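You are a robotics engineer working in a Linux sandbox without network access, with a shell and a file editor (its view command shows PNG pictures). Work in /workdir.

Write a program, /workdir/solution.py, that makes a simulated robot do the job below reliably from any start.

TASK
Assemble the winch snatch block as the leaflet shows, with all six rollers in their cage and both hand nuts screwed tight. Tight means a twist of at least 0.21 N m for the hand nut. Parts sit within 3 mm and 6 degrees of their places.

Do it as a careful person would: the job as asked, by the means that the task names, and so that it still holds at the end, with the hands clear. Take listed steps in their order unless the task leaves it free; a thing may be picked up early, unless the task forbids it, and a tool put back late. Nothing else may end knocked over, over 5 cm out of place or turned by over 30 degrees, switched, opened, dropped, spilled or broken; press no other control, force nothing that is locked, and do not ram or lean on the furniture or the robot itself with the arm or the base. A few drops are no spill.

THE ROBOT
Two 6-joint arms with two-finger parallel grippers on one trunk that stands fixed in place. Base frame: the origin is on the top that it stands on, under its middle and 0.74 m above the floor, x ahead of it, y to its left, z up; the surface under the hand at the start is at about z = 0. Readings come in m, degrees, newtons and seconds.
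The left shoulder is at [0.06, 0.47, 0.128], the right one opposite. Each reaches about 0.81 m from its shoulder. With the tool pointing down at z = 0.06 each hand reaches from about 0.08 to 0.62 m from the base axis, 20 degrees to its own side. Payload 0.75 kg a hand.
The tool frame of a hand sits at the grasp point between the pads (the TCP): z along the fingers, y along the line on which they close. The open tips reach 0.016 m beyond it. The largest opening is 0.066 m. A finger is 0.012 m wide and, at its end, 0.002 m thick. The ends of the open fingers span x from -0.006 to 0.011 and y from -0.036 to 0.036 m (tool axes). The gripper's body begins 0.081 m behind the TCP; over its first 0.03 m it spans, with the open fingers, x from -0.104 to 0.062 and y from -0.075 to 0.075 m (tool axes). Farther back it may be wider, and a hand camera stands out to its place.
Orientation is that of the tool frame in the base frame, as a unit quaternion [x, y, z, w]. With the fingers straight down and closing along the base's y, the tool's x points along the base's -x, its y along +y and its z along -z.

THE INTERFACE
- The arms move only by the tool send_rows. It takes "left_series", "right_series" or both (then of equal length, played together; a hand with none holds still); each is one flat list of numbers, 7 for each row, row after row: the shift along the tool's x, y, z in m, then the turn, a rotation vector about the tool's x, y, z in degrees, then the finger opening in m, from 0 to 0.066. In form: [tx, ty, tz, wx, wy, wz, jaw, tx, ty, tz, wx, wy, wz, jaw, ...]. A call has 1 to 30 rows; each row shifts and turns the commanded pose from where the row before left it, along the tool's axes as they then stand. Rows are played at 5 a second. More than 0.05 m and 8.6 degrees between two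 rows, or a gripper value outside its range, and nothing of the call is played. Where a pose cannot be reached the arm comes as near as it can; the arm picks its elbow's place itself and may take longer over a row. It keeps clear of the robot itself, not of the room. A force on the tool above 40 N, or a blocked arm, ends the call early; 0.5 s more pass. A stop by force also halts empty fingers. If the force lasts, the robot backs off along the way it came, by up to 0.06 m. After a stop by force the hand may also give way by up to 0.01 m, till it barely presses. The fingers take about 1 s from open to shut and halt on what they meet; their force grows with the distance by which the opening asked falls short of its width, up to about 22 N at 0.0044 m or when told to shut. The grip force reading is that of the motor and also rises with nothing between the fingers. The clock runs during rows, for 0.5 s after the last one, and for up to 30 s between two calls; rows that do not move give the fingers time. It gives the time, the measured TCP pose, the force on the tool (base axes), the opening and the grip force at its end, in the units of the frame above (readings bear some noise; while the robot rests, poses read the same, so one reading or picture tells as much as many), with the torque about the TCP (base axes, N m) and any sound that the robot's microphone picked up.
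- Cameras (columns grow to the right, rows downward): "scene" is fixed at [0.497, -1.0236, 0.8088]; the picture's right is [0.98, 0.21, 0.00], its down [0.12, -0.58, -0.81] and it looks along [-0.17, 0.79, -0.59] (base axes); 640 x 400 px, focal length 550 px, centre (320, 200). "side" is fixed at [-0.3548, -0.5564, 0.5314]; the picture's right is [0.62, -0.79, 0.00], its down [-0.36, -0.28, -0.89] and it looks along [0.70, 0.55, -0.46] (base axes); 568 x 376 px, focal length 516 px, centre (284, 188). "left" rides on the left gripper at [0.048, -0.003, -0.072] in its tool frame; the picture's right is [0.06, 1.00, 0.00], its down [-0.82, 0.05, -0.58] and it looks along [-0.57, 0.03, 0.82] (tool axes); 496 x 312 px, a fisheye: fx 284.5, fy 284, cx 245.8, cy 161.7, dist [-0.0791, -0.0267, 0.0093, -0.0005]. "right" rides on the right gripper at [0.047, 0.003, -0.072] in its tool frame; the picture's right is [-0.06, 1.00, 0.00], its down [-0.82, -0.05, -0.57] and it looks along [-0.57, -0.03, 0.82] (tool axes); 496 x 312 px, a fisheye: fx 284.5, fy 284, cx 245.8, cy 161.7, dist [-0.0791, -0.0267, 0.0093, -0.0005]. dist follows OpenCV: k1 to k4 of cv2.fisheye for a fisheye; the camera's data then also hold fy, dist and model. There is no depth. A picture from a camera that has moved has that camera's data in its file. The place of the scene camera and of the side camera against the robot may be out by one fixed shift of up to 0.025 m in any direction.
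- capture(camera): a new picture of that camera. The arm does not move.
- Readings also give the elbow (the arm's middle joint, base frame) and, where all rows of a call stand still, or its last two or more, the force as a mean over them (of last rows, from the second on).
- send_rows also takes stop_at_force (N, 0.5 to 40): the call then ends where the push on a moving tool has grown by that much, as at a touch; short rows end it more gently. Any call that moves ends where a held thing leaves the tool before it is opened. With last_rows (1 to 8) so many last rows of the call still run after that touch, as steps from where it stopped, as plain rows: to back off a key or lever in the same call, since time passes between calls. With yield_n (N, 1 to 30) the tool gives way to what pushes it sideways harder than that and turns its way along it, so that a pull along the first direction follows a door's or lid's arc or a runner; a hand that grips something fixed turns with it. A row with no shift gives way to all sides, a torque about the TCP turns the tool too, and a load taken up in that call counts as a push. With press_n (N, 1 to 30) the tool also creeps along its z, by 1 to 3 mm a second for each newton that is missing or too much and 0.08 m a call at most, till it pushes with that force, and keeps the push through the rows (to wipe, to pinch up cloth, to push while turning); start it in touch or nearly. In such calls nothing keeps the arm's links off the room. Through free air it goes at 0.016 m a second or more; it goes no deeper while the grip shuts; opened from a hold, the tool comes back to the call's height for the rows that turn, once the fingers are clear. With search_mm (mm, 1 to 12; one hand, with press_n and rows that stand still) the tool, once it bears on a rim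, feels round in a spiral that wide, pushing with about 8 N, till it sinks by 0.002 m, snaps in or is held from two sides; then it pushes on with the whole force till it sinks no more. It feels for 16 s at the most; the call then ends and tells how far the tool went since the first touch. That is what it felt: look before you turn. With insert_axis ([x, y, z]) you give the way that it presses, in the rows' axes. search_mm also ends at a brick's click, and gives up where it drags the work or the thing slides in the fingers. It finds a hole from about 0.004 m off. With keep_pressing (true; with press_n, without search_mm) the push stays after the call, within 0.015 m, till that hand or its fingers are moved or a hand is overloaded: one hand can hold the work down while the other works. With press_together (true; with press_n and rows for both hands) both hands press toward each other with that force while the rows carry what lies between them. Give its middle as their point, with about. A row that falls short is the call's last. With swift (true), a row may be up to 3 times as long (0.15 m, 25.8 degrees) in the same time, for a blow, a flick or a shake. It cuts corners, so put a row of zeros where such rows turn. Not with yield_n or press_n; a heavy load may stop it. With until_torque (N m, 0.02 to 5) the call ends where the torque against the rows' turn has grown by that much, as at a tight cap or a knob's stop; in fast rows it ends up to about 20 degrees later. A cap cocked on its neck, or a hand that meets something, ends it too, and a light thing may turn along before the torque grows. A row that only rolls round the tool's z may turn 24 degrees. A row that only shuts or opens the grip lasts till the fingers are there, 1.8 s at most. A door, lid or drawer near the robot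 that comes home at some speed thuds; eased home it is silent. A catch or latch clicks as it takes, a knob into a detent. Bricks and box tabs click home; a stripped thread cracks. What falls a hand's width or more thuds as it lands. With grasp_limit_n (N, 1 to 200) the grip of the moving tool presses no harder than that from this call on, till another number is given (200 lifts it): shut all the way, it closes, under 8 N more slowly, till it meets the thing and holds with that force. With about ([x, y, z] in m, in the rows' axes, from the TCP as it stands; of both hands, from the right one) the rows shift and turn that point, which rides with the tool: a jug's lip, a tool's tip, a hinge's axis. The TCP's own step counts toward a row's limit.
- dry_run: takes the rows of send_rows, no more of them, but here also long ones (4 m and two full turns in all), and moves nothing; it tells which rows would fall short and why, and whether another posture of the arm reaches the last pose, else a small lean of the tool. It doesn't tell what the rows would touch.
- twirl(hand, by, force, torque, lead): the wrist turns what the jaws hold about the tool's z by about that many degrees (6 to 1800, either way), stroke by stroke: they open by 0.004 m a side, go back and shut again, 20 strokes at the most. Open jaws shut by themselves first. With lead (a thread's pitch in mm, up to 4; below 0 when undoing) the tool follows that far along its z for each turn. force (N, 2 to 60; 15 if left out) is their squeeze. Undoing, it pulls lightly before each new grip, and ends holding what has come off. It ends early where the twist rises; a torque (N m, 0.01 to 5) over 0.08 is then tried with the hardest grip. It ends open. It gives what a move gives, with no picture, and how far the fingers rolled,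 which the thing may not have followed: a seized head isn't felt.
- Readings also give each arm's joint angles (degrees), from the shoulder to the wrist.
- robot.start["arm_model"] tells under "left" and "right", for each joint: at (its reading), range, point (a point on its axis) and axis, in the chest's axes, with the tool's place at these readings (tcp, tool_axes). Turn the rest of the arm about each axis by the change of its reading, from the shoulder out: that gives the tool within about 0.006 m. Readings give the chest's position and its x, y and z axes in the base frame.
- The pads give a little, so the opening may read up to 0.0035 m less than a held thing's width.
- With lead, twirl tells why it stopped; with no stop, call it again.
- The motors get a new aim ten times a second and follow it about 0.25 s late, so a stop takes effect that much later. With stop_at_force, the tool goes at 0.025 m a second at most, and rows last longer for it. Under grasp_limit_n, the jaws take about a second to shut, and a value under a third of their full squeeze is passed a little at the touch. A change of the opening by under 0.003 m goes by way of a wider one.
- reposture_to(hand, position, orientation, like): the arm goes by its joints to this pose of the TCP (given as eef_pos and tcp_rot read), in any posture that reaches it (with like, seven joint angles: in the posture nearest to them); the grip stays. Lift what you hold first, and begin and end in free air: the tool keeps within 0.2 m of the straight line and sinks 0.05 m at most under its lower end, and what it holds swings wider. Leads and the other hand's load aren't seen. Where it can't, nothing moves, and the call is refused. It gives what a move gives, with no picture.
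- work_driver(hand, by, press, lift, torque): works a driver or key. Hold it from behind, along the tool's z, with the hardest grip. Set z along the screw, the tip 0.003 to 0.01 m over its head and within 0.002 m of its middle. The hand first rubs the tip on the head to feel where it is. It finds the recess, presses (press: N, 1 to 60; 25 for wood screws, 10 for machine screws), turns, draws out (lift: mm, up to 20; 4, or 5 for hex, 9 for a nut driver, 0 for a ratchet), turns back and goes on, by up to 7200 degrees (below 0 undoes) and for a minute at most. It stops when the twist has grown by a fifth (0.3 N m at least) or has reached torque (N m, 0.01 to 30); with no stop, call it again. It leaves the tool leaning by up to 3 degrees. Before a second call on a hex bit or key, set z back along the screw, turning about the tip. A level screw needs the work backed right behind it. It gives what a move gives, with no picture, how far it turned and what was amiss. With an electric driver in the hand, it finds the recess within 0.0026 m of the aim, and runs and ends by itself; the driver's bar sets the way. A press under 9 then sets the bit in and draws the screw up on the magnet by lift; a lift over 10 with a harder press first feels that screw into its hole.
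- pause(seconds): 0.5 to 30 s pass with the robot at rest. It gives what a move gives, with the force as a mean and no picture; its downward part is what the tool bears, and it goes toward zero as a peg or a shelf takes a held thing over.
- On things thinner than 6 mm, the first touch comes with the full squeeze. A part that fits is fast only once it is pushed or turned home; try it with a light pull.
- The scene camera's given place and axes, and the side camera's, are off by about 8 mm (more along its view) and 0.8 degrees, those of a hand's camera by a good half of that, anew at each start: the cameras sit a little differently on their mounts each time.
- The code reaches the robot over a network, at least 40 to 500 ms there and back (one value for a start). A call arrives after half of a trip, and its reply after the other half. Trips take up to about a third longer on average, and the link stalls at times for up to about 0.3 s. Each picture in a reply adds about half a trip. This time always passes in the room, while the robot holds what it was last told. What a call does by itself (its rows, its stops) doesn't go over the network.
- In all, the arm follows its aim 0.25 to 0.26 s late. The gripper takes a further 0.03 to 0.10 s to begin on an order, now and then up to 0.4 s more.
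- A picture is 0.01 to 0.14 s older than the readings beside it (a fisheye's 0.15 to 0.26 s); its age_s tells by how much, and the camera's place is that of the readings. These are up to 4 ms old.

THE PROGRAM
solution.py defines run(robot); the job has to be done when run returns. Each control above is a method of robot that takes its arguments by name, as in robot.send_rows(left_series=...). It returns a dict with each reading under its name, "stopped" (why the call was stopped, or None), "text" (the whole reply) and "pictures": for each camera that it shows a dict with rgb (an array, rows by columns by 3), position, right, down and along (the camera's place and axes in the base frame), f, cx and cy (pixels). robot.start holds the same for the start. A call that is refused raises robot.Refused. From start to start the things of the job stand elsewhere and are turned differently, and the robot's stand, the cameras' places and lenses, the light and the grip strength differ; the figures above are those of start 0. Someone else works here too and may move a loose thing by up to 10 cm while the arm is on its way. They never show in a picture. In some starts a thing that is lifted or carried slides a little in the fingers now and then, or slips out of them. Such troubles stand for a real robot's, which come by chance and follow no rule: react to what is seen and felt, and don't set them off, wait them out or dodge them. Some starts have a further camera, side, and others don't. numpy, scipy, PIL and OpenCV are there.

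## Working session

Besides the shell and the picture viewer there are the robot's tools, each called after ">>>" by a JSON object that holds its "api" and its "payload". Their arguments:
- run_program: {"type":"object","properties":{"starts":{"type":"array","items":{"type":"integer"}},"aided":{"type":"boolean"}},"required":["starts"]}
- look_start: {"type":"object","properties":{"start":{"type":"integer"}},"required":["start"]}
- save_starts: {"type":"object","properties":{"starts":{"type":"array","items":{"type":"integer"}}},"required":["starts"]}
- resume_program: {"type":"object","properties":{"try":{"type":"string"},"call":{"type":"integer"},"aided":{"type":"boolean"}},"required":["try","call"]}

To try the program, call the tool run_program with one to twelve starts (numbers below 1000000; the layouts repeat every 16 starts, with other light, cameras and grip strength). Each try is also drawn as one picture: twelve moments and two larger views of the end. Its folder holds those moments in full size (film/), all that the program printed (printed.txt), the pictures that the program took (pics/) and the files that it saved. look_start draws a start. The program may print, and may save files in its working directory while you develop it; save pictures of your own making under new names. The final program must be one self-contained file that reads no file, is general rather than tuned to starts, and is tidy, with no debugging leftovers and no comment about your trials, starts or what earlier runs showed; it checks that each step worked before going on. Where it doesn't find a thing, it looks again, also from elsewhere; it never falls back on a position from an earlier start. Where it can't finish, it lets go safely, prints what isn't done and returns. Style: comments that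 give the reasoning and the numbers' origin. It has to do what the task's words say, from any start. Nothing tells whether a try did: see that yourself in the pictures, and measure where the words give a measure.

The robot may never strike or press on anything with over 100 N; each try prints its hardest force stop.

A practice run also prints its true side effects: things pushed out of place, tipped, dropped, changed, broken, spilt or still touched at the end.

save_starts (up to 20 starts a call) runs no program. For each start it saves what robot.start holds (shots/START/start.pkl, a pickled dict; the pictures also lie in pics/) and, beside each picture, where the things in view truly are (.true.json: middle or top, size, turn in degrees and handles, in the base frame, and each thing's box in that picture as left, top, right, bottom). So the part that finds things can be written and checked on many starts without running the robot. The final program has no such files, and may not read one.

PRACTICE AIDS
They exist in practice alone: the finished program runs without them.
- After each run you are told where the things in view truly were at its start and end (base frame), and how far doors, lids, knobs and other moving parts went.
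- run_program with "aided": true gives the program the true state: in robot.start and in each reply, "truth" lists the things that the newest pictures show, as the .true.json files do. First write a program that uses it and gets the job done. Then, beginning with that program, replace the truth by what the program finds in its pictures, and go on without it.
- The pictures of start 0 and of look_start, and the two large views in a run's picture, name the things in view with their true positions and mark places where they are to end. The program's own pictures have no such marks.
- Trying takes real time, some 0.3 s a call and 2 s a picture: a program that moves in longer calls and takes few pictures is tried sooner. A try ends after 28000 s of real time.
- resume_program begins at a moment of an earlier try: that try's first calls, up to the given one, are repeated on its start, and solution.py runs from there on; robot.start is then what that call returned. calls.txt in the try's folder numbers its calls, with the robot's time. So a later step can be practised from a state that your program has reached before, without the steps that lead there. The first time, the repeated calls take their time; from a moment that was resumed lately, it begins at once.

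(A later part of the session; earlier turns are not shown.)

```bash
cd /workdir; cat dev/src/00_head.py dev/src/10_geom.py dev/src/15_shapes.py
```

```text
"""Assembles the winch snatch block in the order of its leaflet.

Lengths are in mm and angles in radians; metres and degrees appear only at the robot's
interface. A pose is a 4 x 4 matrix in the base frame. The "hand" frame has its origin
between the fingertips, z up along the fingers, y along their closing line and x towards
the side that the hand's camera looks at, so an upright hand is a plain turn about z.
"""
import functools
import itertools

import cv2
import numpy as np
from scipy.spatial.transform import Rotation

DEG = np.pi / 180


class Setback(Exception):
    """A step did not work out; it may be tried again after a fresh look."""
# ------------------------------------------------------------------------------ poses

def rot_z(angle):
    c, s = np.cos(angle), np.sin(angle)
    return np.array([[c, -s, 0], [s, c, 0], [0, 0, 1]])


def rot_y(angle):
    c, s = np.cos(angle), np.sin(angle)
    return np.array([[c, 0, s], [0, 1, 0], [-s, 0, c]])


def rot(vector):
    return cv2.Rodrigues(np.array(vector, float))[0]


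def rotvec(matrix):
    return Rotation.from_matrix(matrix).as_rotvec()


def pose(position=(0, 0, 0), axes=np.eye(3)):
    result = np.eye(4)
    result[:3, :3], result[:3, 3] = axes, position
    return result


def inverse(frame):
    return pose(-frame[:3, :3].T @ frame[:3, 3], frame[:3, :3].T)


def apply(frame, points):
    return np.asarray(points) @ frame[:3, :3].T + frame[:3, 3]


def raised(frame, height):
    return pose((0, 0, height)) @ frame


def nudged(frame, twist):
    """The pose shifted by twist[:3] and turned about its own origin by twist[3:]."""
    return pose(frame[:3, 3] + twist[:3], rot(twist[3:]) @ frame[:3, :3])


def twist_between(old, new):
    return np.r_[new[:3, 3] - old[:3, 3], rotvec(new[:3, :3] @ old[:3, :3].T)]


def yaw_of(frame):
    return np.arctan2(frame[1, 0] - frame[0, 1], frame[0, 0] + frame[1, 1])


def tilt_of(frame):
    return np.arccos(np.clip(frame[2, 2], -1, 1))


def wrap(angle, period=2 * np.pi):
    return (angle + period / 2) % period - period / 2


def length(vectors):
    return np.linalg.norm(vectors, axis=-1)


def apart(one, other):
    """Level distance between two poses."""
    return length(one[:2, 3] - other[:2, 3])
# ------------------------------------------------------------------------------ shapes
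# All dimensions were triangulated from hand-camera pictures. Polished sides mirror the
# bench, so mostly the rims of top faces serve as edges. An edge point is a row of
# (position, tangent, reach): the outline of a rounded body lies "reach" off its centre line.

def arc(radius, z, centre=(0, 0), span=(0, 2 * np.pi), reach=0):
    count = max(3, int((span[1] - span[0]) * (1.6 + radius / 6)))
    a = span[0] + (np.arange(count) + 0.5) / count * (span[1] - span[0])
    return np.c_[centre[0] + radius * np.cos(a), centre[1] + radius * np.sin(a),
                 np.full(count, z), -np.sin(a), np.cos(a), np.zeros(count), np.full(count, reach)]


def straight(start, end, count, reach=0):
    start, way = np.array(start, float), np.subtract(end, start)
    steps = (np.arange(count)[:, None] + 0.5) / count
    return np.c_[start + steps * way, np.tile([*way / length(way), reach], (count, 1))]


def polar(radius, angle, z=0):
    return np.array([radius * np.cos(angle), radius * np.sin(angle), z])


def turned(edges, angle):
    return np.c_[edges[:, :3] @ rot_z(angle).T, edges[:, 3:6] @ rot_z(angle).T, edges[:, 6]]


def seen_from_above(edges):
    normals = edges[:, [4, 3]] * (1, -1)
    return edges[:, :2] + edges[:, 6:] * normals, normals


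def tube(inner, outer, bottom, top, centre=(0, 0)):
    """An upright hollow cylinder; bodies are unions of these."""
    return [centre[0], centre[1], inner or -np.inf, outer, bottom, top]


def cheek_rim(span, z):
    """A cheek is the hull of a disc of 61 mm radius and one of 26 mm, "span" apart."""
    a = np.arccos((61 - 26) / span)
    return [arc(61, z, span=(a, 2 * np.pi - a)), arc(26, z, (span, 0), (-a, a)),
            *(straight(polar(61, s, z), polar(26, s, z) + (span, 0, 0), 20) for s in (a, -a))]


def cheek_plate(span, top):
    return [tube(0, 61 - 35 * t, 0, top, (span * t, 0)) for t in (0, 0.4, 0.75, 1)]


def prong_top(angle):
    span = (angle - 12 * DEG, angle + 12 * DEG)
    return [arc(16.8, 20, span=span), arc(27.85, 20, span=span),
            *(straight(polar(17, a, 20), polar(27.5, a, 20), 4) for a in span)]


def lobed_rim():
    """A nut has eight lobes of 1 mm on a radius of 14.9 mm."""
    corners = [polar(14.9 + np.cos(8 * a), a, 18) for a in np.linspace(0, 2 * np.pi, 49) + np.pi / 48]
    return [straight(start, end, 1) for start, end in zip(corners, corners[1:])]


class Shape:
    """A kind of part. Its origin is on its main axis, at its underside."""

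    def __init__(self, name, edges, tubes, period=0, levels=(0, 4), top_view=None):
        self.name, self.edges, self.tubes = name, np.vstack(edges), np.array(tubes, float)
        self.period = period * DEG   # the turn after which it looks the same; 0 if round
        self.levels = levels         # heights it may rest at: bench 0, tray 4, riser 12
        self.height = self.tubes[:, 5].max()
        self.radius = (length(self.tubes[:, :2]) + self.tubes[:, 3]).max()
        # A search begins with the circles about the main axis, which no turn changes;
        # a shape that has none is tried at every 15 degrees.
        self.top_view = self.edges if top_view is None else np.vstack(top_view)
        spots, normals = seen_from_above(self.top_view)
        about_axis = abs((spots * normals[:, ::-1] * (1, -1)).sum(axis=1)) < 1e-6
        rings, points = np.unique(np.c_[length(spots), self.top_view[:, 2]][about_axis].round(2),
                                  axis=0, return_counts=True)
        circles = [turned(arc(*ring), a) for ring in rings[points > 6] for a in (0, 1, 2)]
        self.patterns = ([np.vstack(circles)] if circles else
                         [turned(self.top_view, a) for a in np.arange(0, self.period, 15 * DEG)])

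    def distance(self, x, y, z):
        result = np.inf
        for cx, cy, inner, outer, bottom, top in self.tubes.tolist():
            r = np.hypot(x - cx, y - cy)
            result = np.minimum(result, np.maximum(np.maximum(r - outer, inner - r),
                                                   np.maximum(z - top, bottom - z)))
        return result


STUD_2 = (95, 0)
KNOB = (47.5, 0)
PRONGS = np.arange(6) * 60 * DEG + 30 * DEG
LOWER_CHEEK = Shape(
    "lower cheek",
    [*cheek_rim(113, 8), arc(29.9, 12), arc(39.9, 12), arc(4, 63), arc(4, 63, STUD_2)],
    [*cheek_plate(113, 8), tube(30, 40, 8, 12),
     *(tube(0, r, 8, top, at) for at in ((0, 0), STUD_2) for r, top in ((7.5, 43), (5, 63))),
     *(tube(0, 2.5, 8, 20, (128, y)) for y in (-11, 11))], 360, (0,))
UPPER_CHEEK = Shape(
    "upper cheek", [*cheek_rim(95, 5.6), arc(8, 5.6), arc(8, 5.6, STUD_2), arc(8.4, 24, KNOB)],
    [*cheek_plate(95, 5.6), tube(0, 9, 5, 24, KNOB)], 360, (0, 12))
WASHER = Shape("washer", [arc(28, 4), arc(8.2, 4)], [tube(8.2, 28, 0, 4)], 0, (0, 4, 12))
SHEAVE = Shape("sheave", [arc(54.5, 21), arc(29, 21)], [tube(29, 55, 0, 21)])
RACE = Shape("inner race", [arc(15.75, 22), arc(8.3, 22)], [tube(8.3, 16, 0, 22)])
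CAGE = Shape(
    "cage", [arc(28.15, 2), arc(16.25, 2), *(e for a in PRONGS for e in prong_top(a))],
    [tube(16.3, 28.2, 0, 2), *(tube(0, 0.22 * r, 2, 20, polar(r, a))
                               for a in PRONGS for r in (20, 23.5))], 60)
ROLLER = Shape("roller", [arc(5.1, 19)], [tube(0, 6, 0, 19)])
BUSH = Shape("bush", [arc(12.2, 30), arc(8.3, 30), arc(12.2, 0)], [tube(8.3, 12.2, 0, 30)])
EYE = Shape(
    "eye",
    [arc(22, 16), arc(13, 16), arc(21, 8, (66, 0), reach=-7),
     arc(21, 8, (66, 0), (-2.7, 2.7), 7),
     *(straight((23, 6 * side, 13), (38, 6 * side, 13), 4, -2 * side) for side in (-1, 1))],
    [tube(13, 22, 0, 16), tube(14, 28, 4, 12, (66, 0)),
     *(tube(0, 7.5, 1, 15, (x, 0)) for x in (25, 32, 39))], 360)
NUT = Shape("hand nut", [*lobed_rim(), arc(4.75, 18)], [tube(5, 16, 0, 18)], 45)


class Tray(Shape):
    """A tray of 280 by 240 mm, with a floor 4 mm thick and a rim 11 mm high."""

    def __init__(self):
        corners = [(138, 118, 11), (-138, 118, 11), (-138, -118, 11), (138, -118, 11)]
        super().__init__("tray", [straight(corners[i - 1], corners[i], 40) for i in range(4)],
                         [tube(0, 184, 0, 11)], 180, (0,))

    def distance(self, x, y, z):
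        outside = np.maximum(abs(x) - 140, abs(y) - 120)
        return np.maximum(outside, np.minimum(z - 4, np.maximum(z - 11, -7 - outside)))


TRAY = Tray()


class Part:
    def __init__(self, shape, frame):
        self.shape, self.pose = shape, frame
        self.support = 0.0    # the share of its visible edges that the last fit found
        self.evidence = 0.0   # the same, marked down where few pictures showed it

    @property
    def position(self):
        return self.pose[:3, 3]

    def covers(self, position, margin=0.0):
        """Whether a place lies within the part's outline, seen from above."""
        centres = apply(self.pose, self.shape.tubes[:, [0, 1, 4]])[:, :2]
        return (length(centres - position[:2]) < self.shape.tubes[:, 3] + margin).any()

    def distance(self, points):
        """About how far these points lie outside the body; below zero inside."""
        local = apply(inverse(self.pose), points).astype(np.float32)
        return self.shape.distance(local[..., 0], local[..., 1], local[..., 2])


# Cross-sections of a finger: height, from x, to x, and inner and outer side beyond the jaw.
FINGER = np.array([(0, -5, 5, 0, 1.8), (34, -13, 17.3, 3.3, 16.4), (49, -18, 22.6, 4.8, 26),
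                   (62, -25, 27, 6, 30), (80, -25, 40, 8, 40)])


def finger_corners(opening, side):
    return np.array([[(x, side * (opening / 2 + y), z) for x in (x0, x1) for y in (y0, y1)]
                     for z, x0, x1, y0, y1 in FINGER])


def finger_edges(opening):
    """The fingers' outline as their own camera sees it."""
    lines = [((-3.3, -0.09, 0.07), (3.3, -0.09, -0.02), 8),
             ((5.55, 0.07, 1.58), (22.6, 4.81, 48.9), 29),
             ((-5.41, 2.7, 2.35), (-11.75, 16.4, 33.9), 28)]
    return np.vstack([straight(*(np.add(line[:2], (0, opening / 2, 0)) * (1, side, 1)), line[2])
                      for line in lines for side in (-1, 1)])


# The part of the bench that the arms can reach: its corner and its size.
BENCH = np.array([(10, -500), (704, 1024)])
```

```bash
cd /workdir; cat dev/src/20_arm.py dev/src/30_view.py
```

```text
# ------------------------------------------------------------------------------- arms

# The hand frame in the tool frame; the fingertips' middle was triangulated from pictures.
HAND = pose((3.45, 0, 13.9), np.diag([-1.0, 1.0, -1.0]))
OPEN = 66.0

# What parts an arm's readings from the truth, with the spread that each term may have.
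# These terms account for the camera's true pose to about 0.3 mm and 0.1 degrees.
OFFSET, FLEX, SHIFT, LEAN, MOUNT = (slice(0, 6), slice(6, 10), slice(10, 13),
                                    slice(13, 15), slice(15, 18))
ERROR_SPREAD = np.r_[np.array([1.2, 0.5, 0.5, 3.5, 3.5, 1.5]) * DEG,  # joint zeros
                     np.array([0.1, 0.15, 0.3, 0.3]) * DEG,           # bending per N m
                     4, 4, 5, 0.5 * DEG, 0.5 * DEG,                   # the arm's foot
                     np.full(3, 0.35 * DEG)]                          # camera on its mount


class Linkage:
    """One arm's six joints: waist, shoulder, elbow, forearm roll, wrist pitch and roll."""

    def __init__(self, start, side):
        model = start["arm_model"][side]
        points = np.array(model["point"]) * 1000
        self.shoulder = points[1] + np.array(start["chest position"]) * 1000
        upper = points[3] - points[1]
        self.links = length([upper, points[5] - points[3],
                             np.array(model["tcp"]) * 1000 - points[5]])
        # The upper arm is cranked: the elbow lies ahead of where the shoulder's angle points.
        ahead = np.cross(model["axis"][1], (0, 0, 1))
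        self.crank = np.arctan2(upper @ ahead, upper[2]) - model["at"][1] * DEG
        self.limits = np.delete(model["range"], 2, axis=0) * DEG
        self.errors = np.zeros(len(ERROR_SPREAD))
        self.mid_bench = self.joints(pose((300, self.shoulder[1] / 3, 60)))

    def chain(self, q):
        """The hand's pose, and each joint's axis and a point on it."""
        waist = rot_z(q[0])
        elbow = self.shoulder + self.links[0] * waist @ rot_y(q[1] + self.crank)[:, 2]
        forearm = waist @ rot_y(q[1] + q[2]) @ rot_z(q[3])
        wrist = elbow + self.links[1] * forearm[:, 2]
        tool = forearm @ rot_y(q[4]) @ rot_z(q[5])
        axes = [waist[:, 2], waist[:, 1], waist[:, 1], forearm[:, 2], forearm[:, 1], tool[:, 2]]
        points = [self.shoulder, self.shoulder, elbow, wrist, wrist, wrist]
        return (pose(wrist + self.links[2] * tool[:, 2], tool) @ HAND,
                np.array(axes), np.array(points))

    def jacobian(self, q):
        hand, axes, points = self.chain(q)
        return np.vstack([np.cross(axes, hand[:3, 3] - points).T, axes.T])

    def joints(self, hand):
        """Inverse of chain(); a pose out of reach gives a stretched elbow."""
        tool = hand @ inverse(HAND)
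        wrist = tool[:3, 3] - self.links[2] * tool[:3, 2] - self.shoulder
        a, b = self.links[:2]
        bend = np.arccos(np.clip((wrist @ wrist - a * a - b * b) / (2 * a * b), -1, 1))
        waist = np.arctan2(wrist[1], wrist[0])
        upper = (np.arctan2(length(wrist[:2]), wrist[2])
                 - np.arctan2(b * np.sin(bend), a + b * np.cos(bend)))
        rest = (rot_z(waist) @ rot_y(upper + bend)).T @ tool[:3, :3]
        return np.array([waist, upper - self.crank, bend + self.crank,
                         np.arctan2(rest[1, 2], rest[0, 2]), tilt_of(rest),
                         np.arctan2(rest[2, 1], -rest[2, 0])])

    def _misreading(self, q, errors):
        """True minus read joint angles: a false zero, and bending under the arm's weight."""
        hand, axes, points = self.chain(q)
        middles = [(points[1] + points[2]) / 2, (points[2] + points[3]) / 2,
                   apply(hand, (0, 0, 125))]
        # About 8 N a link; only the proportions matter, as the give is calibrated.
        levers = np.array([sum(m - points[j] for m in middles[min(j, 3) - 1:])
                           for j in range(1, 5)])
        torques = 0.008 * (axes[1:5, 1] * levers[:, 0] - axes[1:5, 0] * levers[:, 1])
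        return errors[OFFSET] + np.r_[0, errors[FLEX] * torques, 0]

    def _footing(self, errors):
        """Misplacement of the whole arm, such that SHIFT is the hand's error at mid-bench."""
        q = self.mid_bench
        bent = self.chain(q + self._misreading(q, errors))[0][:3, 3]
        lean = rot(np.r_[errors[LEAN], 0])
        return pose(self.chain(q)[0][:3, 3] + errors[SHIFT] - lean @ bent, lean)

    def true_pose(self, q, errors=None):
        errors = self.errors if errors is None else errors
        return self._footing(errors) @ self.chain(q + self._misreading(q, errors))[0]

    def readings_at(self, hand):
        """The joint readings at which the hand truly has this pose."""
        q = self.joints(inverse(self._footing(self.errors)) @ hand)
        return q - self._misreading(q - self.errors[OFFSET], self.errors)

    def reaches(self, hand, least_bend=20 * DEG):
        """A nearly straight elbow counts as out of reach: friction rules the arm there."""
        q = self.readings_at(hand)
        spare = np.minimum(q - self.limits[:, 0], self.limits[:, 1] - q)
        return q[2] - self.crank > least_bend and q[4] > 12 * DEG and spare.min() > 5 * DEG


class Arm:
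    """Moves one hand to true poses, making up for the friction in its joints."""

    def __init__(self, robot, side):
        self.robot, self.side = robot, side
        self.linkage = Linkage(robot.start, side)
        self._take(robot.start)
        self.mount = inverse(self.read) @ camera_pose(robot.start["pictures"][side])
        self.aim = self.read        # the commanded pose, in the terms of the readings
        self.lead = np.zeros(3)     # how far the command has to lie beyond the goal
        self.jaw = self.opening     # the commanded opening
        self.tip = np.zeros(3)      # the point, in the hand frame, that has to land exactly

    def _take(self, reply):
        self.reply = reply
        self.read = pose(np.array(reply[self.side + "_eef_pos"]) * 1000,
                         Rotation.from_quat(reply[self.side + "_tcp_rot"]).as_matrix()) @ HAND
        self.q = self.linkage.joints(self.read)
        self.opening = reply[self.side + "_opening"] * 1000

    @property
    def hand(self):
        return self.linkage.true_pose(self.q)

    def bearing(self, position):
        offset = np.asarray(position)[:2] - self.linkage.shoulder[:2]
        return np.arctan2(offset[1], offset[0])

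    def look(self):
        return View(self, self.robot.capture(camera=self.side)["pictures"][self.side])

    def _rows(self, aims):
        """Rows that lead the command through these poses, within the row limits."""
        rows = []
        tools = [aim @ inverse(HAND) for aim in [self.aim, *aims]]
        for old, new in zip(tools, tools[1:]):
            twist = twist_between(old, new)
            count = 1 + int(max(length(twist[:3]) / 49, length(twist[3:]) / (8.5 * DEG)))
            for i in range(count):
                axes = nudged(old, twist * i / count)[:3, :3]
                rows.append([*(twist[:3] @ axes / count / 1000),
                             *(twist[3:] @ axes / count / DEG), self.jaw / 1000])
        return rows

    def _series(self, rows):
        return {self.side + "_series": [float(value) for row in rows for value in row]}

    def _send(self, aims, **options):
        rows = self._rows(aims)
        for first in range(0, len(rows), 30):
            self._take(self.robot.send_rows(**self._series(rows[first:first + 30]), **options))
            if self.reply["stopped"] or "out of reach" in self.reply["text"]:
                self.aim = self.read   # the command stays about where the arm got to
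                raise Setback(f"the {self.side} arm stopped: "
                              f"{self.reply['stopped'] or 'pose out of reach'}")
        self.aim = aims[-1]

    def _aim_for(self, hand):
        return pose(self.lead) @ self.linkage.chain(self.linkage.readings_at(hand))[0]

    def follow(self, path, rest=0):
        aims = [self._aim_for(hand) for hand in path]
        self._send(aims + aims[-1:] * rest)

    def polar(self, hand):
        """A pose as the arm has it: radius, bearing, height, roll and a lean vector."""
        bearing = self.bearing(hand[:3, 3])
        return np.r_[length(hand[:2, 3] - self.linkage.shoulder[:2]), bearing, hand[2, 3],
                     wrap(yaw_of(hand) - bearing), rotvec(rot_z(-yaw_of(hand)) @ hand[:3, :3])]

    def from_polar(self, radius, bearing, z, roll, *lean):
        return pose(self.linkage.shoulder * (1, 1, 0) + polar(radius, bearing, z),
                    rot_z(bearing + roll) @ rot(lean or (0, 0, 0)))

    def within_reach(self, hand):
        """The pose, leant and shifted along the arm just as far as it needs to get there."""
        radial = polar(1, self.bearing(hand[:3, 3]))
        side = 1 if self.polar(hand)[0] > 200 else -1
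        for _ in range(30):
            if self.linkage.reaches(hand):
                return hand
            hand = nudged(hand, side * np.r_[-2 * radial, np.cross(radial, (0, 0, 2 * DEG))])
        raise Setback(f"the {self.side} arm cannot reach a place")

    def way(self, stations, pace):
        """Poses from here through the stations, at so many mm a row.

        The way curves round the arm's foot, and the hand turns as its wrist allows.
        """
        path, stations = [], [self.hand, *stations]
        for start, end in zip(stations, stations[1:]):
            old, new = self.polar(start), self.polar(end)
            change = new - old
            turn = np.hypot(change[1] + change[3], length(change[4:]))
            count = 1 + int(max(length(end[:3, 3] - start[:3, 3]) / pace, turn / (7.5 * DEG)))
            path += [self.from_polar(*at) for at in np.linspace(old, new, count + 1)[1:]]
        return [self.within_reach(hand) for hand in path]

    def move(self, *stations, pace=35, rest=0):
        self.follow(self.way(stations, pace), rest)

    def miss(self, goal):
        return apply(goal, self.tip) - apply(self.hand, self.tip)

    def learn(self, gain=1.0):
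        """Takes the present gap between command and hand as the lead for the next move."""
        gap = apply(self.aim, self.tip) - apply(self.read, self.tip)
        self.lead = self.lead + gain * (gap - self.lead)

    def settle(self, goal, within):
        """Corrects sideways until the hand is that near. The joints slip in steps of about
        0.8 mm, so it may take some goes; the height is left alone, as chasing it unsettles them."""
        for _ in range(8):
            miss = self.miss(goal) * (1, 1, 0)
            if length(miss) < within:
                return
            self.lead = self.lead + miss
            self._send([pose(miss) @ self.aim])

    def approach(self, goal, within=0.6):
        """Comes down through free air in shrinking steps, so that it does not overshoot."""
        for _ in range(8):
            gap = -self.miss(goal)[2]
            if gap < 0.8:
                break
            self.learn()
            self.move(raised(goal, max(0.0, gap / 3 - 1.5)), pace=15)
        self.settle(goal, within)

    def fingers(self, opening):
        self.jaw = float(np.clip(opening, 0, OPEN))
        self._send([self.aim] * 2)
# ---------------------------------------------------------------------------- pictures

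# Brightness and two colour differences; the latter weigh more, since shadows spare them.
OPPONENT = np.array([[0.58, 0.58, 0.58], [1.2, -1.2, 0], [0.6, 0.6, -1.2]], np.float32)
LEVELS = 32   # colours are kept as 16-bit integers with this many steps a grey level


def camera_pose(picture):
    axes = np.array([picture["right"], picture["down"], picture["along"]]).T
    return pose(np.array(picture["position"]) * 1000, Rotation.from_matrix(axes).as_matrix())


def sample(image, pixels):
    """The image at a two-dimensional array of pixel positions; zero outside it."""
    return cv2.remap(image, np.ascontiguousarray(pixels, np.float32), None, cv2.INTER_LINEAR)


class View:
    """One picture of a hand's fisheye camera, with the arm's readings at that moment."""

    def __init__(self, arm, picture):
        self.arm, self.q, self.opening = arm, arm.q, arm.opening
        self.focal = np.array([picture["f"], picture["fy"]])
        self.centre = np.array([picture["cx"], picture["cy"]])
        self.distortion = [*picture["dist"][::-1], 1]
        # A root curve evens out the contrast between shade and glare.
        tones = 24 * np.sqrt(np.asarray(picture["rgb"], np.float32) + 15)
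        colours = cv2.GaussianBlur(tones @ OPPONENT.T, (0, 0), 0.8)
        self.colours = (colours * LEVELS).astype(np.int16)
        self.grain = np.median(length(np.diff(colours[:150], axis=1)))
        self.place()

    def camera_with(self, errors):
        hand = self.arm.linkage.true_pose(self.q, errors)
        return hand @ pose(axes=rot(errors[MOUNT])) @ self.arm.mount

    def place(self):
        """Works out where the camera stood, and which pixels the fingers leave clear."""
        self.hand = self.arm.linkage.true_pose(self.q)
        self.camera = self.camera_with(self.arm.linkage.errors)
        clear = np.zeros(self.colours.shape[:2], np.uint8)
        cv2.circle(clear, tuple(self.centre.astype(int).tolist()), 272, 1, -1)   # the lens's rim
        for side in (-1, 1):
            corners = finger_corners(self.opening, side)
            for lower, upper in zip(corners, corners[1:]):
                pixels = self.project(apply(self.hand, np.linspace(lower, upper, 5)))
                cv2.fillConvexPoly(clear, cv2.convexHull(np.int32(pixels.reshape(-1, 2))), 0)
        self.clear = cv2.erode(clear, np.ones((7, 7), np.uint8), borderValue=0)

    def project(self, points, camera=None):
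        camera = self.camera if camera is None else camera
        local = (points - camera[:3, 3]) @ camera[:3, :3]
        off_axis = np.hypot(local[..., 0], local[..., 1]) + 1e-9
        angle = np.minimum(np.arctan2(off_axis, local[..., 2]), 1.35)
        scale = angle * np.polyval(self.distortion, angle * angle) / off_axis
        return self.centre + self.focal * local[..., :2] * scale[..., None]

    def faces(self, position, radius):
        """Whether a thing of this size is at least partly in the picture, and not too aslant."""
        sight = position - self.camera[:3, 3]
        beyond = abs(self.project(position) - self.centre) - self.centre
        return (beyond < self.focal * radius / length(sight)).all() and -sight[2] > 0.6 * length(sight)

    def outline(self, edges, frame):
        """Where edge points of a body lie: in space, in the picture, and the normals there."""
        points, tangents = apply(frame, edges[:, :3]), edges[:, 3:6] @ frame[:3, :3].T
        aside = np.cross(points - self.camera[:3, 3], tangents)
        points = points + aside * (edges[:, 6] / length(aside))[:, None]
        pixels = self.project(points)
        normals = (self.project(points + 0.1 * tangents) - pixels)[:, ::-1] * (1, -1)
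        return points, pixels, normals / (length(normals)[:, None] + 1e-9)

    def visible_outline(self, part, others=()):
        """The same for those edge points that neither fingers nor parts hide."""
        points, pixels, normals = self.outline(part.shape.edges, part.pose)
        seen = np.flatnonzero(sample(self.clear, pixels[None])[0])
        sights = self.camera[:3, 3] - points[seen]
        steps = np.r_[1:10:1.5, 10:70:3][:, None, None]
        on_the_way = points[seen] + steps * sights / length(sights)[:, None]
        free = np.ones(len(seen), bool)
        for body in {part, *others}:
            if len(seen) and apart(body.pose, part.pose) < body.shape.radius + part.shape.radius + 30:
                free &= body.distance(on_the_way).min(axis=0) > -0.7
        return points[seen[free]], pixels[seen[free]], normals[seen[free]]

    def find_edges(self, pixels, normals, reach):
        """Seeks an edge along each normal; gives its offset in pixels and its clarity, 0 to 1."""
        offsets = np.arange(-reach - 1, reach + 1.1, 0.5)
        line = pixels[:, None] + offsets[:, None] * normals[:, None]
        tangents = (normals[:, ::-1] * (1, -1))[:, None]
        left, middle, right = (sample(self.colours, line + 1.2 * s * tangents) / LEVELS
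                               for s in (-1, 0, 1))
        profile = (left + middle + right) / 3
        slope = length(profile[:, 2:] - profile[:, :-2])
        askew = length(right - left)[:, 2:-2] / 2.4
        before, at, after, offsets = slope[:, :-2], slope[:, 1:-1], slope[:, 2:], offsets[2:-2]
        peaks = np.where((at >= before) & (at > after) & (at > 1.7 * askew), at, 0)
        best = np.arange(len(at)), (peaks * np.exp(-(offsets / reach) ** 2)).argmax(axis=1)
        vertex = (after - before)[best] / (4 * (2 * at - before - after)[best] + 1e-6)
        clarity = peaks[best] ** 4 / (peaks[best] ** 4 + (2.5 * self.grain) ** 4)
        return offsets[best[1]] + np.clip(vertex, -0.25, 0.25), clarity

    def plan(self, area, z, scale=1):
        """The picture laid onto an area (corner, size) at height z, at so many mm a pixel.

        Gives the window of the area that it covers, the colours there and which are valid.
        """
        xs, ys = (corner + scale * (np.arange(size // (4 * scale)) * 4 + 1.5)
                  for corner, size in np.transpose(area))
        grid = np.stack([*np.meshgrid(xs, ys), np.full((len(ys), len(xs)), z)], axis=-1)
        # Beyond 50 degrees from the vertical a picture is too coarse to be of use.
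        steep = length(grid - self.camera[:3, 3]) < (self.camera[2, 3] - z) / np.cos(50 * DEG)
        pixels = self.project(grid).astype(np.float32)
        x, y, w, h = np.maximum(cv2.boundingRect(sample(self.clear, pixels) * steep), (0, 0, 1, 1))
        pixels, steep = (cv2.resize(coarse[y:y + h, x:x + w], None, fx=4, fy=4)
                         for coarse in (pixels, steep.astype(np.uint8)))
        return (np.s_[4 * y:4 * (y + h), 4 * x:4 * (x + w)],
                sample(self.colours, pixels).astype(np.float32) / LEVELS,
                sample(self.clear, pixels) * steep)
```

```bash
cd /workdir; cat dev/src/40_fit.py dev/src/45_search.py dev/src/50_plan.py
```

```text
# ------------------------------------------------------------- fitting parts to pictures

def spread(level=5.0, height=2.0, tilt=0.2, turn=10.0):
    """How far a pose may be off, as a twist; tilt and turn are given in degrees."""
    return np.array([level, level, height, tilt * DEG, tilt * DEG, turn * DEG])


def edge_equations(view, part, others, reach):
    """For each visible edge point: how far off it is found, how clearly, and how its
    picture moves with a twist of the part."""
    points, pixels, normals = view.visible_outline(part, others)
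    if not len(points):
        return np.zeros(0), np.zeros(0), np.zeros((0, 6))
    shifted = view.project(points + 0.01 * np.eye(3)[:, None])
    by_shift = ((shifted - pixels) * normals).sum(axis=-1).T / 0.01
    return (*view.find_edges(pixels, normals, reach),
            np.c_[by_shift, np.cross(points - part.position, by_shift)])


def robust_step(slopes, misses, weights, scale, stiffness, pull):
    """Least squares that discounts misses beyond "scale", tied to "pull" by a prior."""
    step = np.zeros(len(pull))
    for widen in (3, 1.7, 1, 1):
        trust = weights / (1 + ((misses - slopes @ step) / (scale * widen)) ** 2)
        information = slopes.T @ (slopes * trust[:, None]) + stiffness
        step = np.linalg.solve(information, slopes.T @ (trust * misses) + stiffness @ pull)
    return step, information


def refine(part, views, freedom, others=(), reaches=(4, 2.5, 1.5), expected=None):
    """Fits a part's pose to the edges in the pictures; gives the share of edges found."""
    expected = part.pose if expected is None else expected
    for reach in reaches:
        misses, clarity, slopes = map(np.concatenate, zip(
            *(edge_equations(view, part, others, reach) for view in views)))
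        step, _ = robust_step(slopes, misses, clarity, reach / 4, np.diag(freedom ** -2),
                              twist_between(part.pose, expected))
        part.pose = nudged(part.pose, step)
    found = clarity * np.exp(-((misses - slopes @ step) / 0.9) ** 2)
    # A part of which little is in view cannot earn full support.
    part.support = found.sum() / max(len(found), 0.4 * len(part.shape.edges))
    part.evidence = found.sum() / (len(found) + len(part.shape.edges))
    return part.support


def edge_field(colours, grain, blur):
    """Each pixel's edge direction as a doubled-angle vector, of length 1 on a clear edge.

    Doubling the angle makes light-on-dark and dark-on-light alike, as steel requires.
    """
    smooth = cv2.GaussianBlur(colours, (0, 0), blur)
    gx, gy = (cv2.Sobel(smooth, cv2.CV_32F, *d, scale=1 / 8) for d in ((1, 0), (0, 1)))
    xx, yy, xy = (cv2.transform(a * b, np.ones((1, 3))) for a, b in ((gx, gx), (gy, gy), (gx, gy)))
    return np.dstack([xx - yy, 2 * xy]) / (xx + yy + np.float32(2 * grain / blur) ** 2)[..., None]


def doubled(normals):
    return np.c_[normals[:, 0] ** 2 - normals[:, 1] ** 2, 2 * normals[:, 0] * normals[:, 1]]


def shift_scores(view, points, normals, shifts, blur, clear=1):
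    """How well an outline matches the picture's edges after each of these shifts in space."""
    field = edge_field(view.colours.astype(np.float32) / LEVELS, view.grain, blur)
    found = sample(field * np.atleast_3d(np.float32(clear)), view.project(points + shifts[:, None]))
    return (found * doubled(normals)).sum(axis=(1, 2))


def lattice(extents, step):
    return np.array(list(itertools.product(
        *(step * np.arange(-(extent // step), extent // step + 1) for extent in extents))))


# -------------------------------------------------------------------------- calibration

def fit_mount(arm, views):
    """Finds where the camera sits from the outline of the fingers in its own pictures."""
    def outlines():
        return [(v, *v.outline(finger_edges(v.opening), v.hand)) for v in views]

    def shift_fingers(shift):
        arm.mount = pose(-shift) @ arm.mount
        for view in views:
            view.place()

    for extent, step, blur in ((13, 1.6, 3.5), (2, 0.5, 1.5)):
        shifts = lattice([extent] * 3, step)
        shift_fingers(shifts[np.argmax(sum(
            shift_scores(view, points[::2], normals[::2], shifts @ view.hand[:3, :3].T, blur)
            for view, points, _, normals in outlines()[::2]))])
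    for reach in (3, 2):
        equations = []
        for view, points, pixels, normals in outlines():
            shifted = view.project(points + 0.01 * view.hand[:3, :3].T[:, None])
            equations.append((((shifted - pixels) * normals).sum(axis=-1).T / 0.01,
                              *view.find_edges(pixels, normals, reach)))
        slopes, misses, clarity = map(np.concatenate, zip(*equations))
        shift_fingers(robust_step(slopes, misses, clarity, 0.5, np.eye(3), np.zeros(3))[0])


def camera_twists(view, arms):
    """How the camera moves, about the base's origin, with each error term of the arms."""
    errors = view.arm.linkage.errors
    moves = [view.camera_with(errors + step) @ inverse(view.camera)
             for step in 1e-4 * np.eye(len(errors))]
    own = np.array([twist_between(np.eye(4), move) for move in moves]).T / 1e-4
    return np.hstack([own * (arm is view.arm) for arm in arms])


def amend_errors(arms, views, step):
    for arm, own in zip(arms, np.split(step, len(arms))):
        arm.linkage.errors = arm.linkage.errors + own
    for view in views:
        view.place()


def matching_spots(views, z, reach):
    """Spots on the bench that two pictures both show: their indices and the two positions."""
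    scale, half, plans = 2, 7, []
    for view in views:
        image = np.zeros((*BENCH[1, ::-1] // scale, 4), np.uint8)
        window, colours, valid = view.plan(BENCH, z, scale)
        image[window] = np.dstack([np.clip(colours * 0.4 + (-50, 128, 128), 0, 255), valid])
        plans.append(image)
    reach //= scale
    border = half + reach
    for i, image in enumerate(plans):
        inner = cv2.erode(image[..., 3], np.ones((2 * half + 1,) * 2, np.uint8))
        inner = np.pad(inner[border:-border, border:-border], border)
        corners = cv2.goodFeaturesToTrack(image[..., 0], 30, 0.01, half, mask=inner, blockSize=5)
        for x, y in [] if corners is None else corners[:, 0].astype(int):
            patch = image[y - half:y + half + 1, x - half:x + half + 1, :3]
            for j in (j for j, other in enumerate(plans) if j != i and other[y, x, 3]):
                near = plans[j][y - border:y + border + 1, x - border:x + border + 1]
                likeness = cv2.matchTemplate(near[..., :3], patch, cv2.TM_CCOEFF_NORMED)
                _, peak, _, (u, v) = cv2.minMaxLoc(likeness)
                if (peak > 0.8 and 0 < min(u, v) and max(u, v) < 2 * reach
                        and near[v:v + 2 * half, u:u + 2 * half, 3].all()):
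                    fine = [(c - a) / (2 * (2 * peak - a - c) + 1e-9)
                            for a, _, c in (likeness[v, u - 1:u + 2], likeness[v - 1:v + 2, u])]
                    spots = np.array([(x, y), np.add((x + u - reach, y + v - reach), fine)])
                    yield (i, j), BENCH[0] + scale * spots


def calibrate_roughly(arms, views):
    """Sets the arms' error terms so that all pictures agree about the bench."""
    z = 12   # the usual height of a spot: most lie on parts and tray rims
    for reach in (44, 16, 8):
        twists = [camera_twists(view, arms) for view in views]
        slopes, misses = [], []
        for pair, spots in matching_spots(views, z, reach):
            moves, leans = [], []
            for k, point in zip(pair, np.c_[spots, (z, z)]):
                sight = point - views[k].camera[:3, 3]
                move = twists[k][:3] + np.cross(twists[k][3:].T, point).T
                leans.append(sight[:2] / sight[2])
                moves.append(move[:2] - np.outer(leans[-1], move[2]))
            # A spot's height is known to some 7 mm only, which blurs it along the parallax.
            parallax = leans[0] - leans[1]
            along = parallax / length(parallax)
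            axes = np.array([along / np.hypot(1, 7 * length(parallax)), along[::-1] * (1, -1)])
            slopes.extend(axes @ (moves[0] - moves[1]))
            misses.extend(axes @ (spots[1] - spots[0]))
        if len(misses) < 100:
            raise Setback("the hand cameras' pictures do not match up")
        step, _ = robust_step(np.array(slopes), np.array(misses), 0.5, reach / 12,
                              np.diag(np.tile(ERROR_SPREAD, len(arms)) ** -2),
                              -np.concatenate([arm.linkage.errors for arm in arms]))
        amend_errors(arms, views, step)


def calibrate_finely(arms, scenes, reaches=(3, 2, 1.5)):
    """Fits the error terms together with the parts' poses; a scene is (views, parts).

    That the parts rest level, at known heights, fixes the hands' tilt and height.
    """
    sightings = [(part, views, parts) for views, parts in scenes for part in parts]
    twists = {view: camera_twists(view, arms) for views, _ in scenes for view in views}
    spreads = [ERROR_SPREAD] * len(arms) + [spread(20, 0.5, 0.1)] * len(sightings)
    stiffness, terms = np.diag(np.concatenate(spreads) ** -2), len(ERROR_SPREAD) * len(arms)
    for reach in reaches:
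        equations, pull = [], [-arm.linkage.errors for arm in arms]
        for k, (part, views, others) in enumerate(sightings):
            pull.append(twist_between(part.pose, resting_pose(part)))
            for view in views:
                misses, clarity, by_twist = edge_equations(view, part, others, reach)
                shift, turn = twists[view][:3], twists[view][3:]
                slopes = np.zeros((len(misses), len(stiffness)))
                slopes[:, :terms] = -by_twist @ np.r_[shift + np.cross(turn.T, part.position).T, turn]
                slopes[:, terms + 6 * k:terms + 6 * k + 6] = by_twist
                equations.append((slopes, misses, clarity))
        slopes, misses, clarity = map(np.concatenate, zip(*equations))
        # Neighbouring edge points share their errors, hence the low weight.
        step, _ = robust_step(slopes, misses, 0.3 * clarity, reach / 4, stiffness, np.concatenate(pull))
        amend_errors(arms, twists, step[:terms])
        for (part, *_), twist in zip(sightings, step[terms:].reshape(-1, 6)):
            part.pose = nudged(part.pose, twist)


def resting_pose(part):
    """The part's pose made level and put at the nearest height that it can rest at."""
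    level = min(part.shape.levels, key=lambda z: abs(z - part.position[2]))
    return pose((*part.position[:2], level), rot_z(yaw_of(part.pose)))
# ------------------------------------------------------------------ searching for parts

class Search:
    """Looks for parts in an area, in several pictures at once.

    Laid onto the plane of a part's top face, the pictures agree on that face's rim,
    while stains, shadows and reflections fall apart and fade in the mean.
    """

    def __init__(self, views, area=BENCH):
        self.views, self.area, self.fields = views, np.array(area).astype(int), {}

    def field(self, z):
        z = 2 * round(z / 2)
        if z not in self.fields:
            total = np.zeros((*self.area[1, ::-1], 2), np.float32)
            count = np.full((*self.area[1, ::-1], 1), 0.5, np.float32)   # one picture is weak proof
            for view in self.views:
                window, colours, valid = view.plan(self.area, z)
                total[window] += edge_field(colours, view.grain, 0.9) * valid[..., None]
                count[window] += valid[..., None]
            self.fields[z] = (total / count * 127).astype(np.int8)
        return self.fields[z].astype(np.float32) / 127

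    def likeness(self, edges, level):
        """A map of how well these edges match, for each place of their origin."""
        spots, normals = seen_from_above(edges)
        half = int(abs(spots).max()) + 2
        result = 0
        for z in np.unique(edges[:, 2]):
            kernel, chosen = np.zeros((2 * half + 1, 2 * half + 1, 2), np.float32), edges[:, 2] == z
            x, y = np.round(spots[chosen] + half).astype(int).T
            np.add.at(kernel, (y, x), doubled(normals[chosen]) / len(edges))
            field = self.field(level + z)
            result = result + sum(cv2.filter2D(field[..., i], -1, kernel[..., i],
                                               borderType=cv2.BORDER_CONSTANT) for i in (0, 1))
        return result

    def best_turn(self, shape, position):
        turns = np.arange(0, shape.period + 1e-3, 1.5 / shape.radius)
        scores = np.zeros(len(turns))
        for z in np.unique(shape.top_view[:, 2]):
            field, edges = self.field(position[2] + z), shape.top_view[shape.top_view[:, 2] == z]
            for i, turn in enumerate(turns):
                spots, normals = seen_from_above(turned(edges, turn))
                found = sample(field, [spots + position[:2] - self.area[0]])[0]
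                scores[i] += (found * doubled(normals)).sum()
        return turns[scores.argmax()]

    def guesses(self, shape, known):
        """Likely poses, best first, away from the parts that are known to be elsewhere."""
        maps = np.array([np.max([self.likeness(edges, level) for edges in shape.patterns], axis=0)
                         for level in shape.levels])
        best = maps.max(axis=0)
        while best.max() > 0.12:
            y, x = np.unravel_index(best.argmax(), best.shape)
            cv2.circle(best, (int(x), int(y)), 7, 0, -1)
            position = np.r_[self.area[0] + (x, y), shape.levels[maps[:, y, x].argmax()]]
            if not any(part.covers(position, 4) for part in known):
                yield pose(position, rot_z(self.best_turn(shape, position) if shape.period else 0))

    def find(self, shape, count, known=(), height=1.5):
        """Up to so many parts of this shape, the best supported first."""
        candidates, found = [], []
        for guess in itertools.islice(self.guesses(shape, known), 2 * count + 2):
            candidates.append(Part(shape, guess))
            views = [view for view in self.views if view.faces(guess[:3, 3], shape.radius)]
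            if views:
                refine(candidates[-1], views, spread(3, height), known)
        for part in sorted(candidates, key=lambda part: -part.evidence):
            if not any(other.covers(part.position, 4) for other in found):
                found.append(part)
        return found[:count]
# ----------------------------------------------------------------- grips and clearances

def grip(z, width, at=(0, 0), yaws=range(0, 360, 15)):
    """Hand poses in a part's frame that close on so much width, with the tips at height z."""
    return width, [pose((*at, z), rot_z(yaw * DEG)) for yaw in yaws]


GRIPS = {
    # The cheeks are gripped along their length, so that their weight cannot swivel them.
    LOWER_CHEEK: grip(26, 15, yaws=(90, 270)),
    UPPER_CHEEK: grip(9, 18, KNOB, (90, 270)),
    # A washer overhangs its riser; where it lies flat, the floor limits the depth.
    WASHER: grip(-2, 56),
    # The sheave is wider than the jaws. Gripped deeper, the inner finger would foul the stud.
    SHEAVE: (26, [turn @ pose((0, side * 41.8, 0)) for turn in grip(10, 0)[1] for side in (-1, 1)]),
    # These three end up flush in the sheave's bore, so they are held by their tops.
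    RACE: grip(13, 32),
    CAGE: grip(14, 56, yaws=range(0, 360, 60)),
    ROLLER: grip(11.5, 12),
    BUSH: grip(17, 24.4),
    EYE: grip(4, 16, (31, 0), (0, 180)),
    NUT: grip(6, 30, yaws=np.arange(22.5, 360, 45)),
}
TRAVEL = 105   # fingertip height that carries any part clear over the studs, sag included


@functools.lru_cache(64)
def hand_points(opening):
    """Points on the fingers, and on the gripper's body with its camera, in the hand frame."""
    sections = np.array([np.interp(np.r_[0:12:2, 12:50:4, 62, 80], FINGER[:, 0], column)
                         for column in FINGER.T]).T
    fingers = [(x, side * (opening / 2 + y), z) for z, x0, x1, y0, y1 in sections for side in (-1, 1)
               for x in np.linspace(x0, x1, 5) for y in np.linspace(y0, y1, 2 + int(z / 15))]
    body = itertools.product((-65, 0, 60, 110), (-75, -25, 25, 75), (90, 130, 170))
    return np.array([*fingers, *body])


def furniture_distance(points):
    """Distance from the fixed things: the leaflet's board, the trunk's pole, the arms' feet."""
    x, y, z = np.moveaxis(points, -1, 0)
    board = np.maximum((528 - x) * np.sin(62 * DEG) + z * np.cos(62 * DEG), abs(y - 82) - 213)
    off_foot = np.hypot(x - 60, abs(y) - 470)
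    feet = np.minimum(np.maximum(off_foot - 110, z - 20), np.maximum(off_foot - 75, z - 180))
    return np.minimum(np.minimum(board, np.hypot(x, y) - 55) - 8, feet)


def clearance(points, parts, cap=8.0):
    """How near the points come to the parts or the furniture; beyond the cap all is alike."""
    least = min(cap, furniture_distance(points).min())
    for part in parts:
        near = ((length(points[:, :2] - part.position[:2]) < part.shape.radius + cap)
                & (points[:, 2] < part.position[2] + part.shape.height + cap))
        if near.any():
            least = min(least, part.distance(points[near]).min())
    return least


def rating(arm, hand, openings, parts):
    """How good a pose is to work in, lower being better; infinite if it will not do."""
    if not (arm.linkage.reaches(hand) and arm.linkage.reaches(raised(hand, 45))):
        return np.inf
    room = min(clearance(apply(hand, hand_points(opening)), parts) for opening in openings)
    if room < 0.3:
        return np.inf
    return 12 / (room + 1) + arm.polar(hand)[3] ** 2 / 3 + tilt_of(hand) / (4 * DEG)
```

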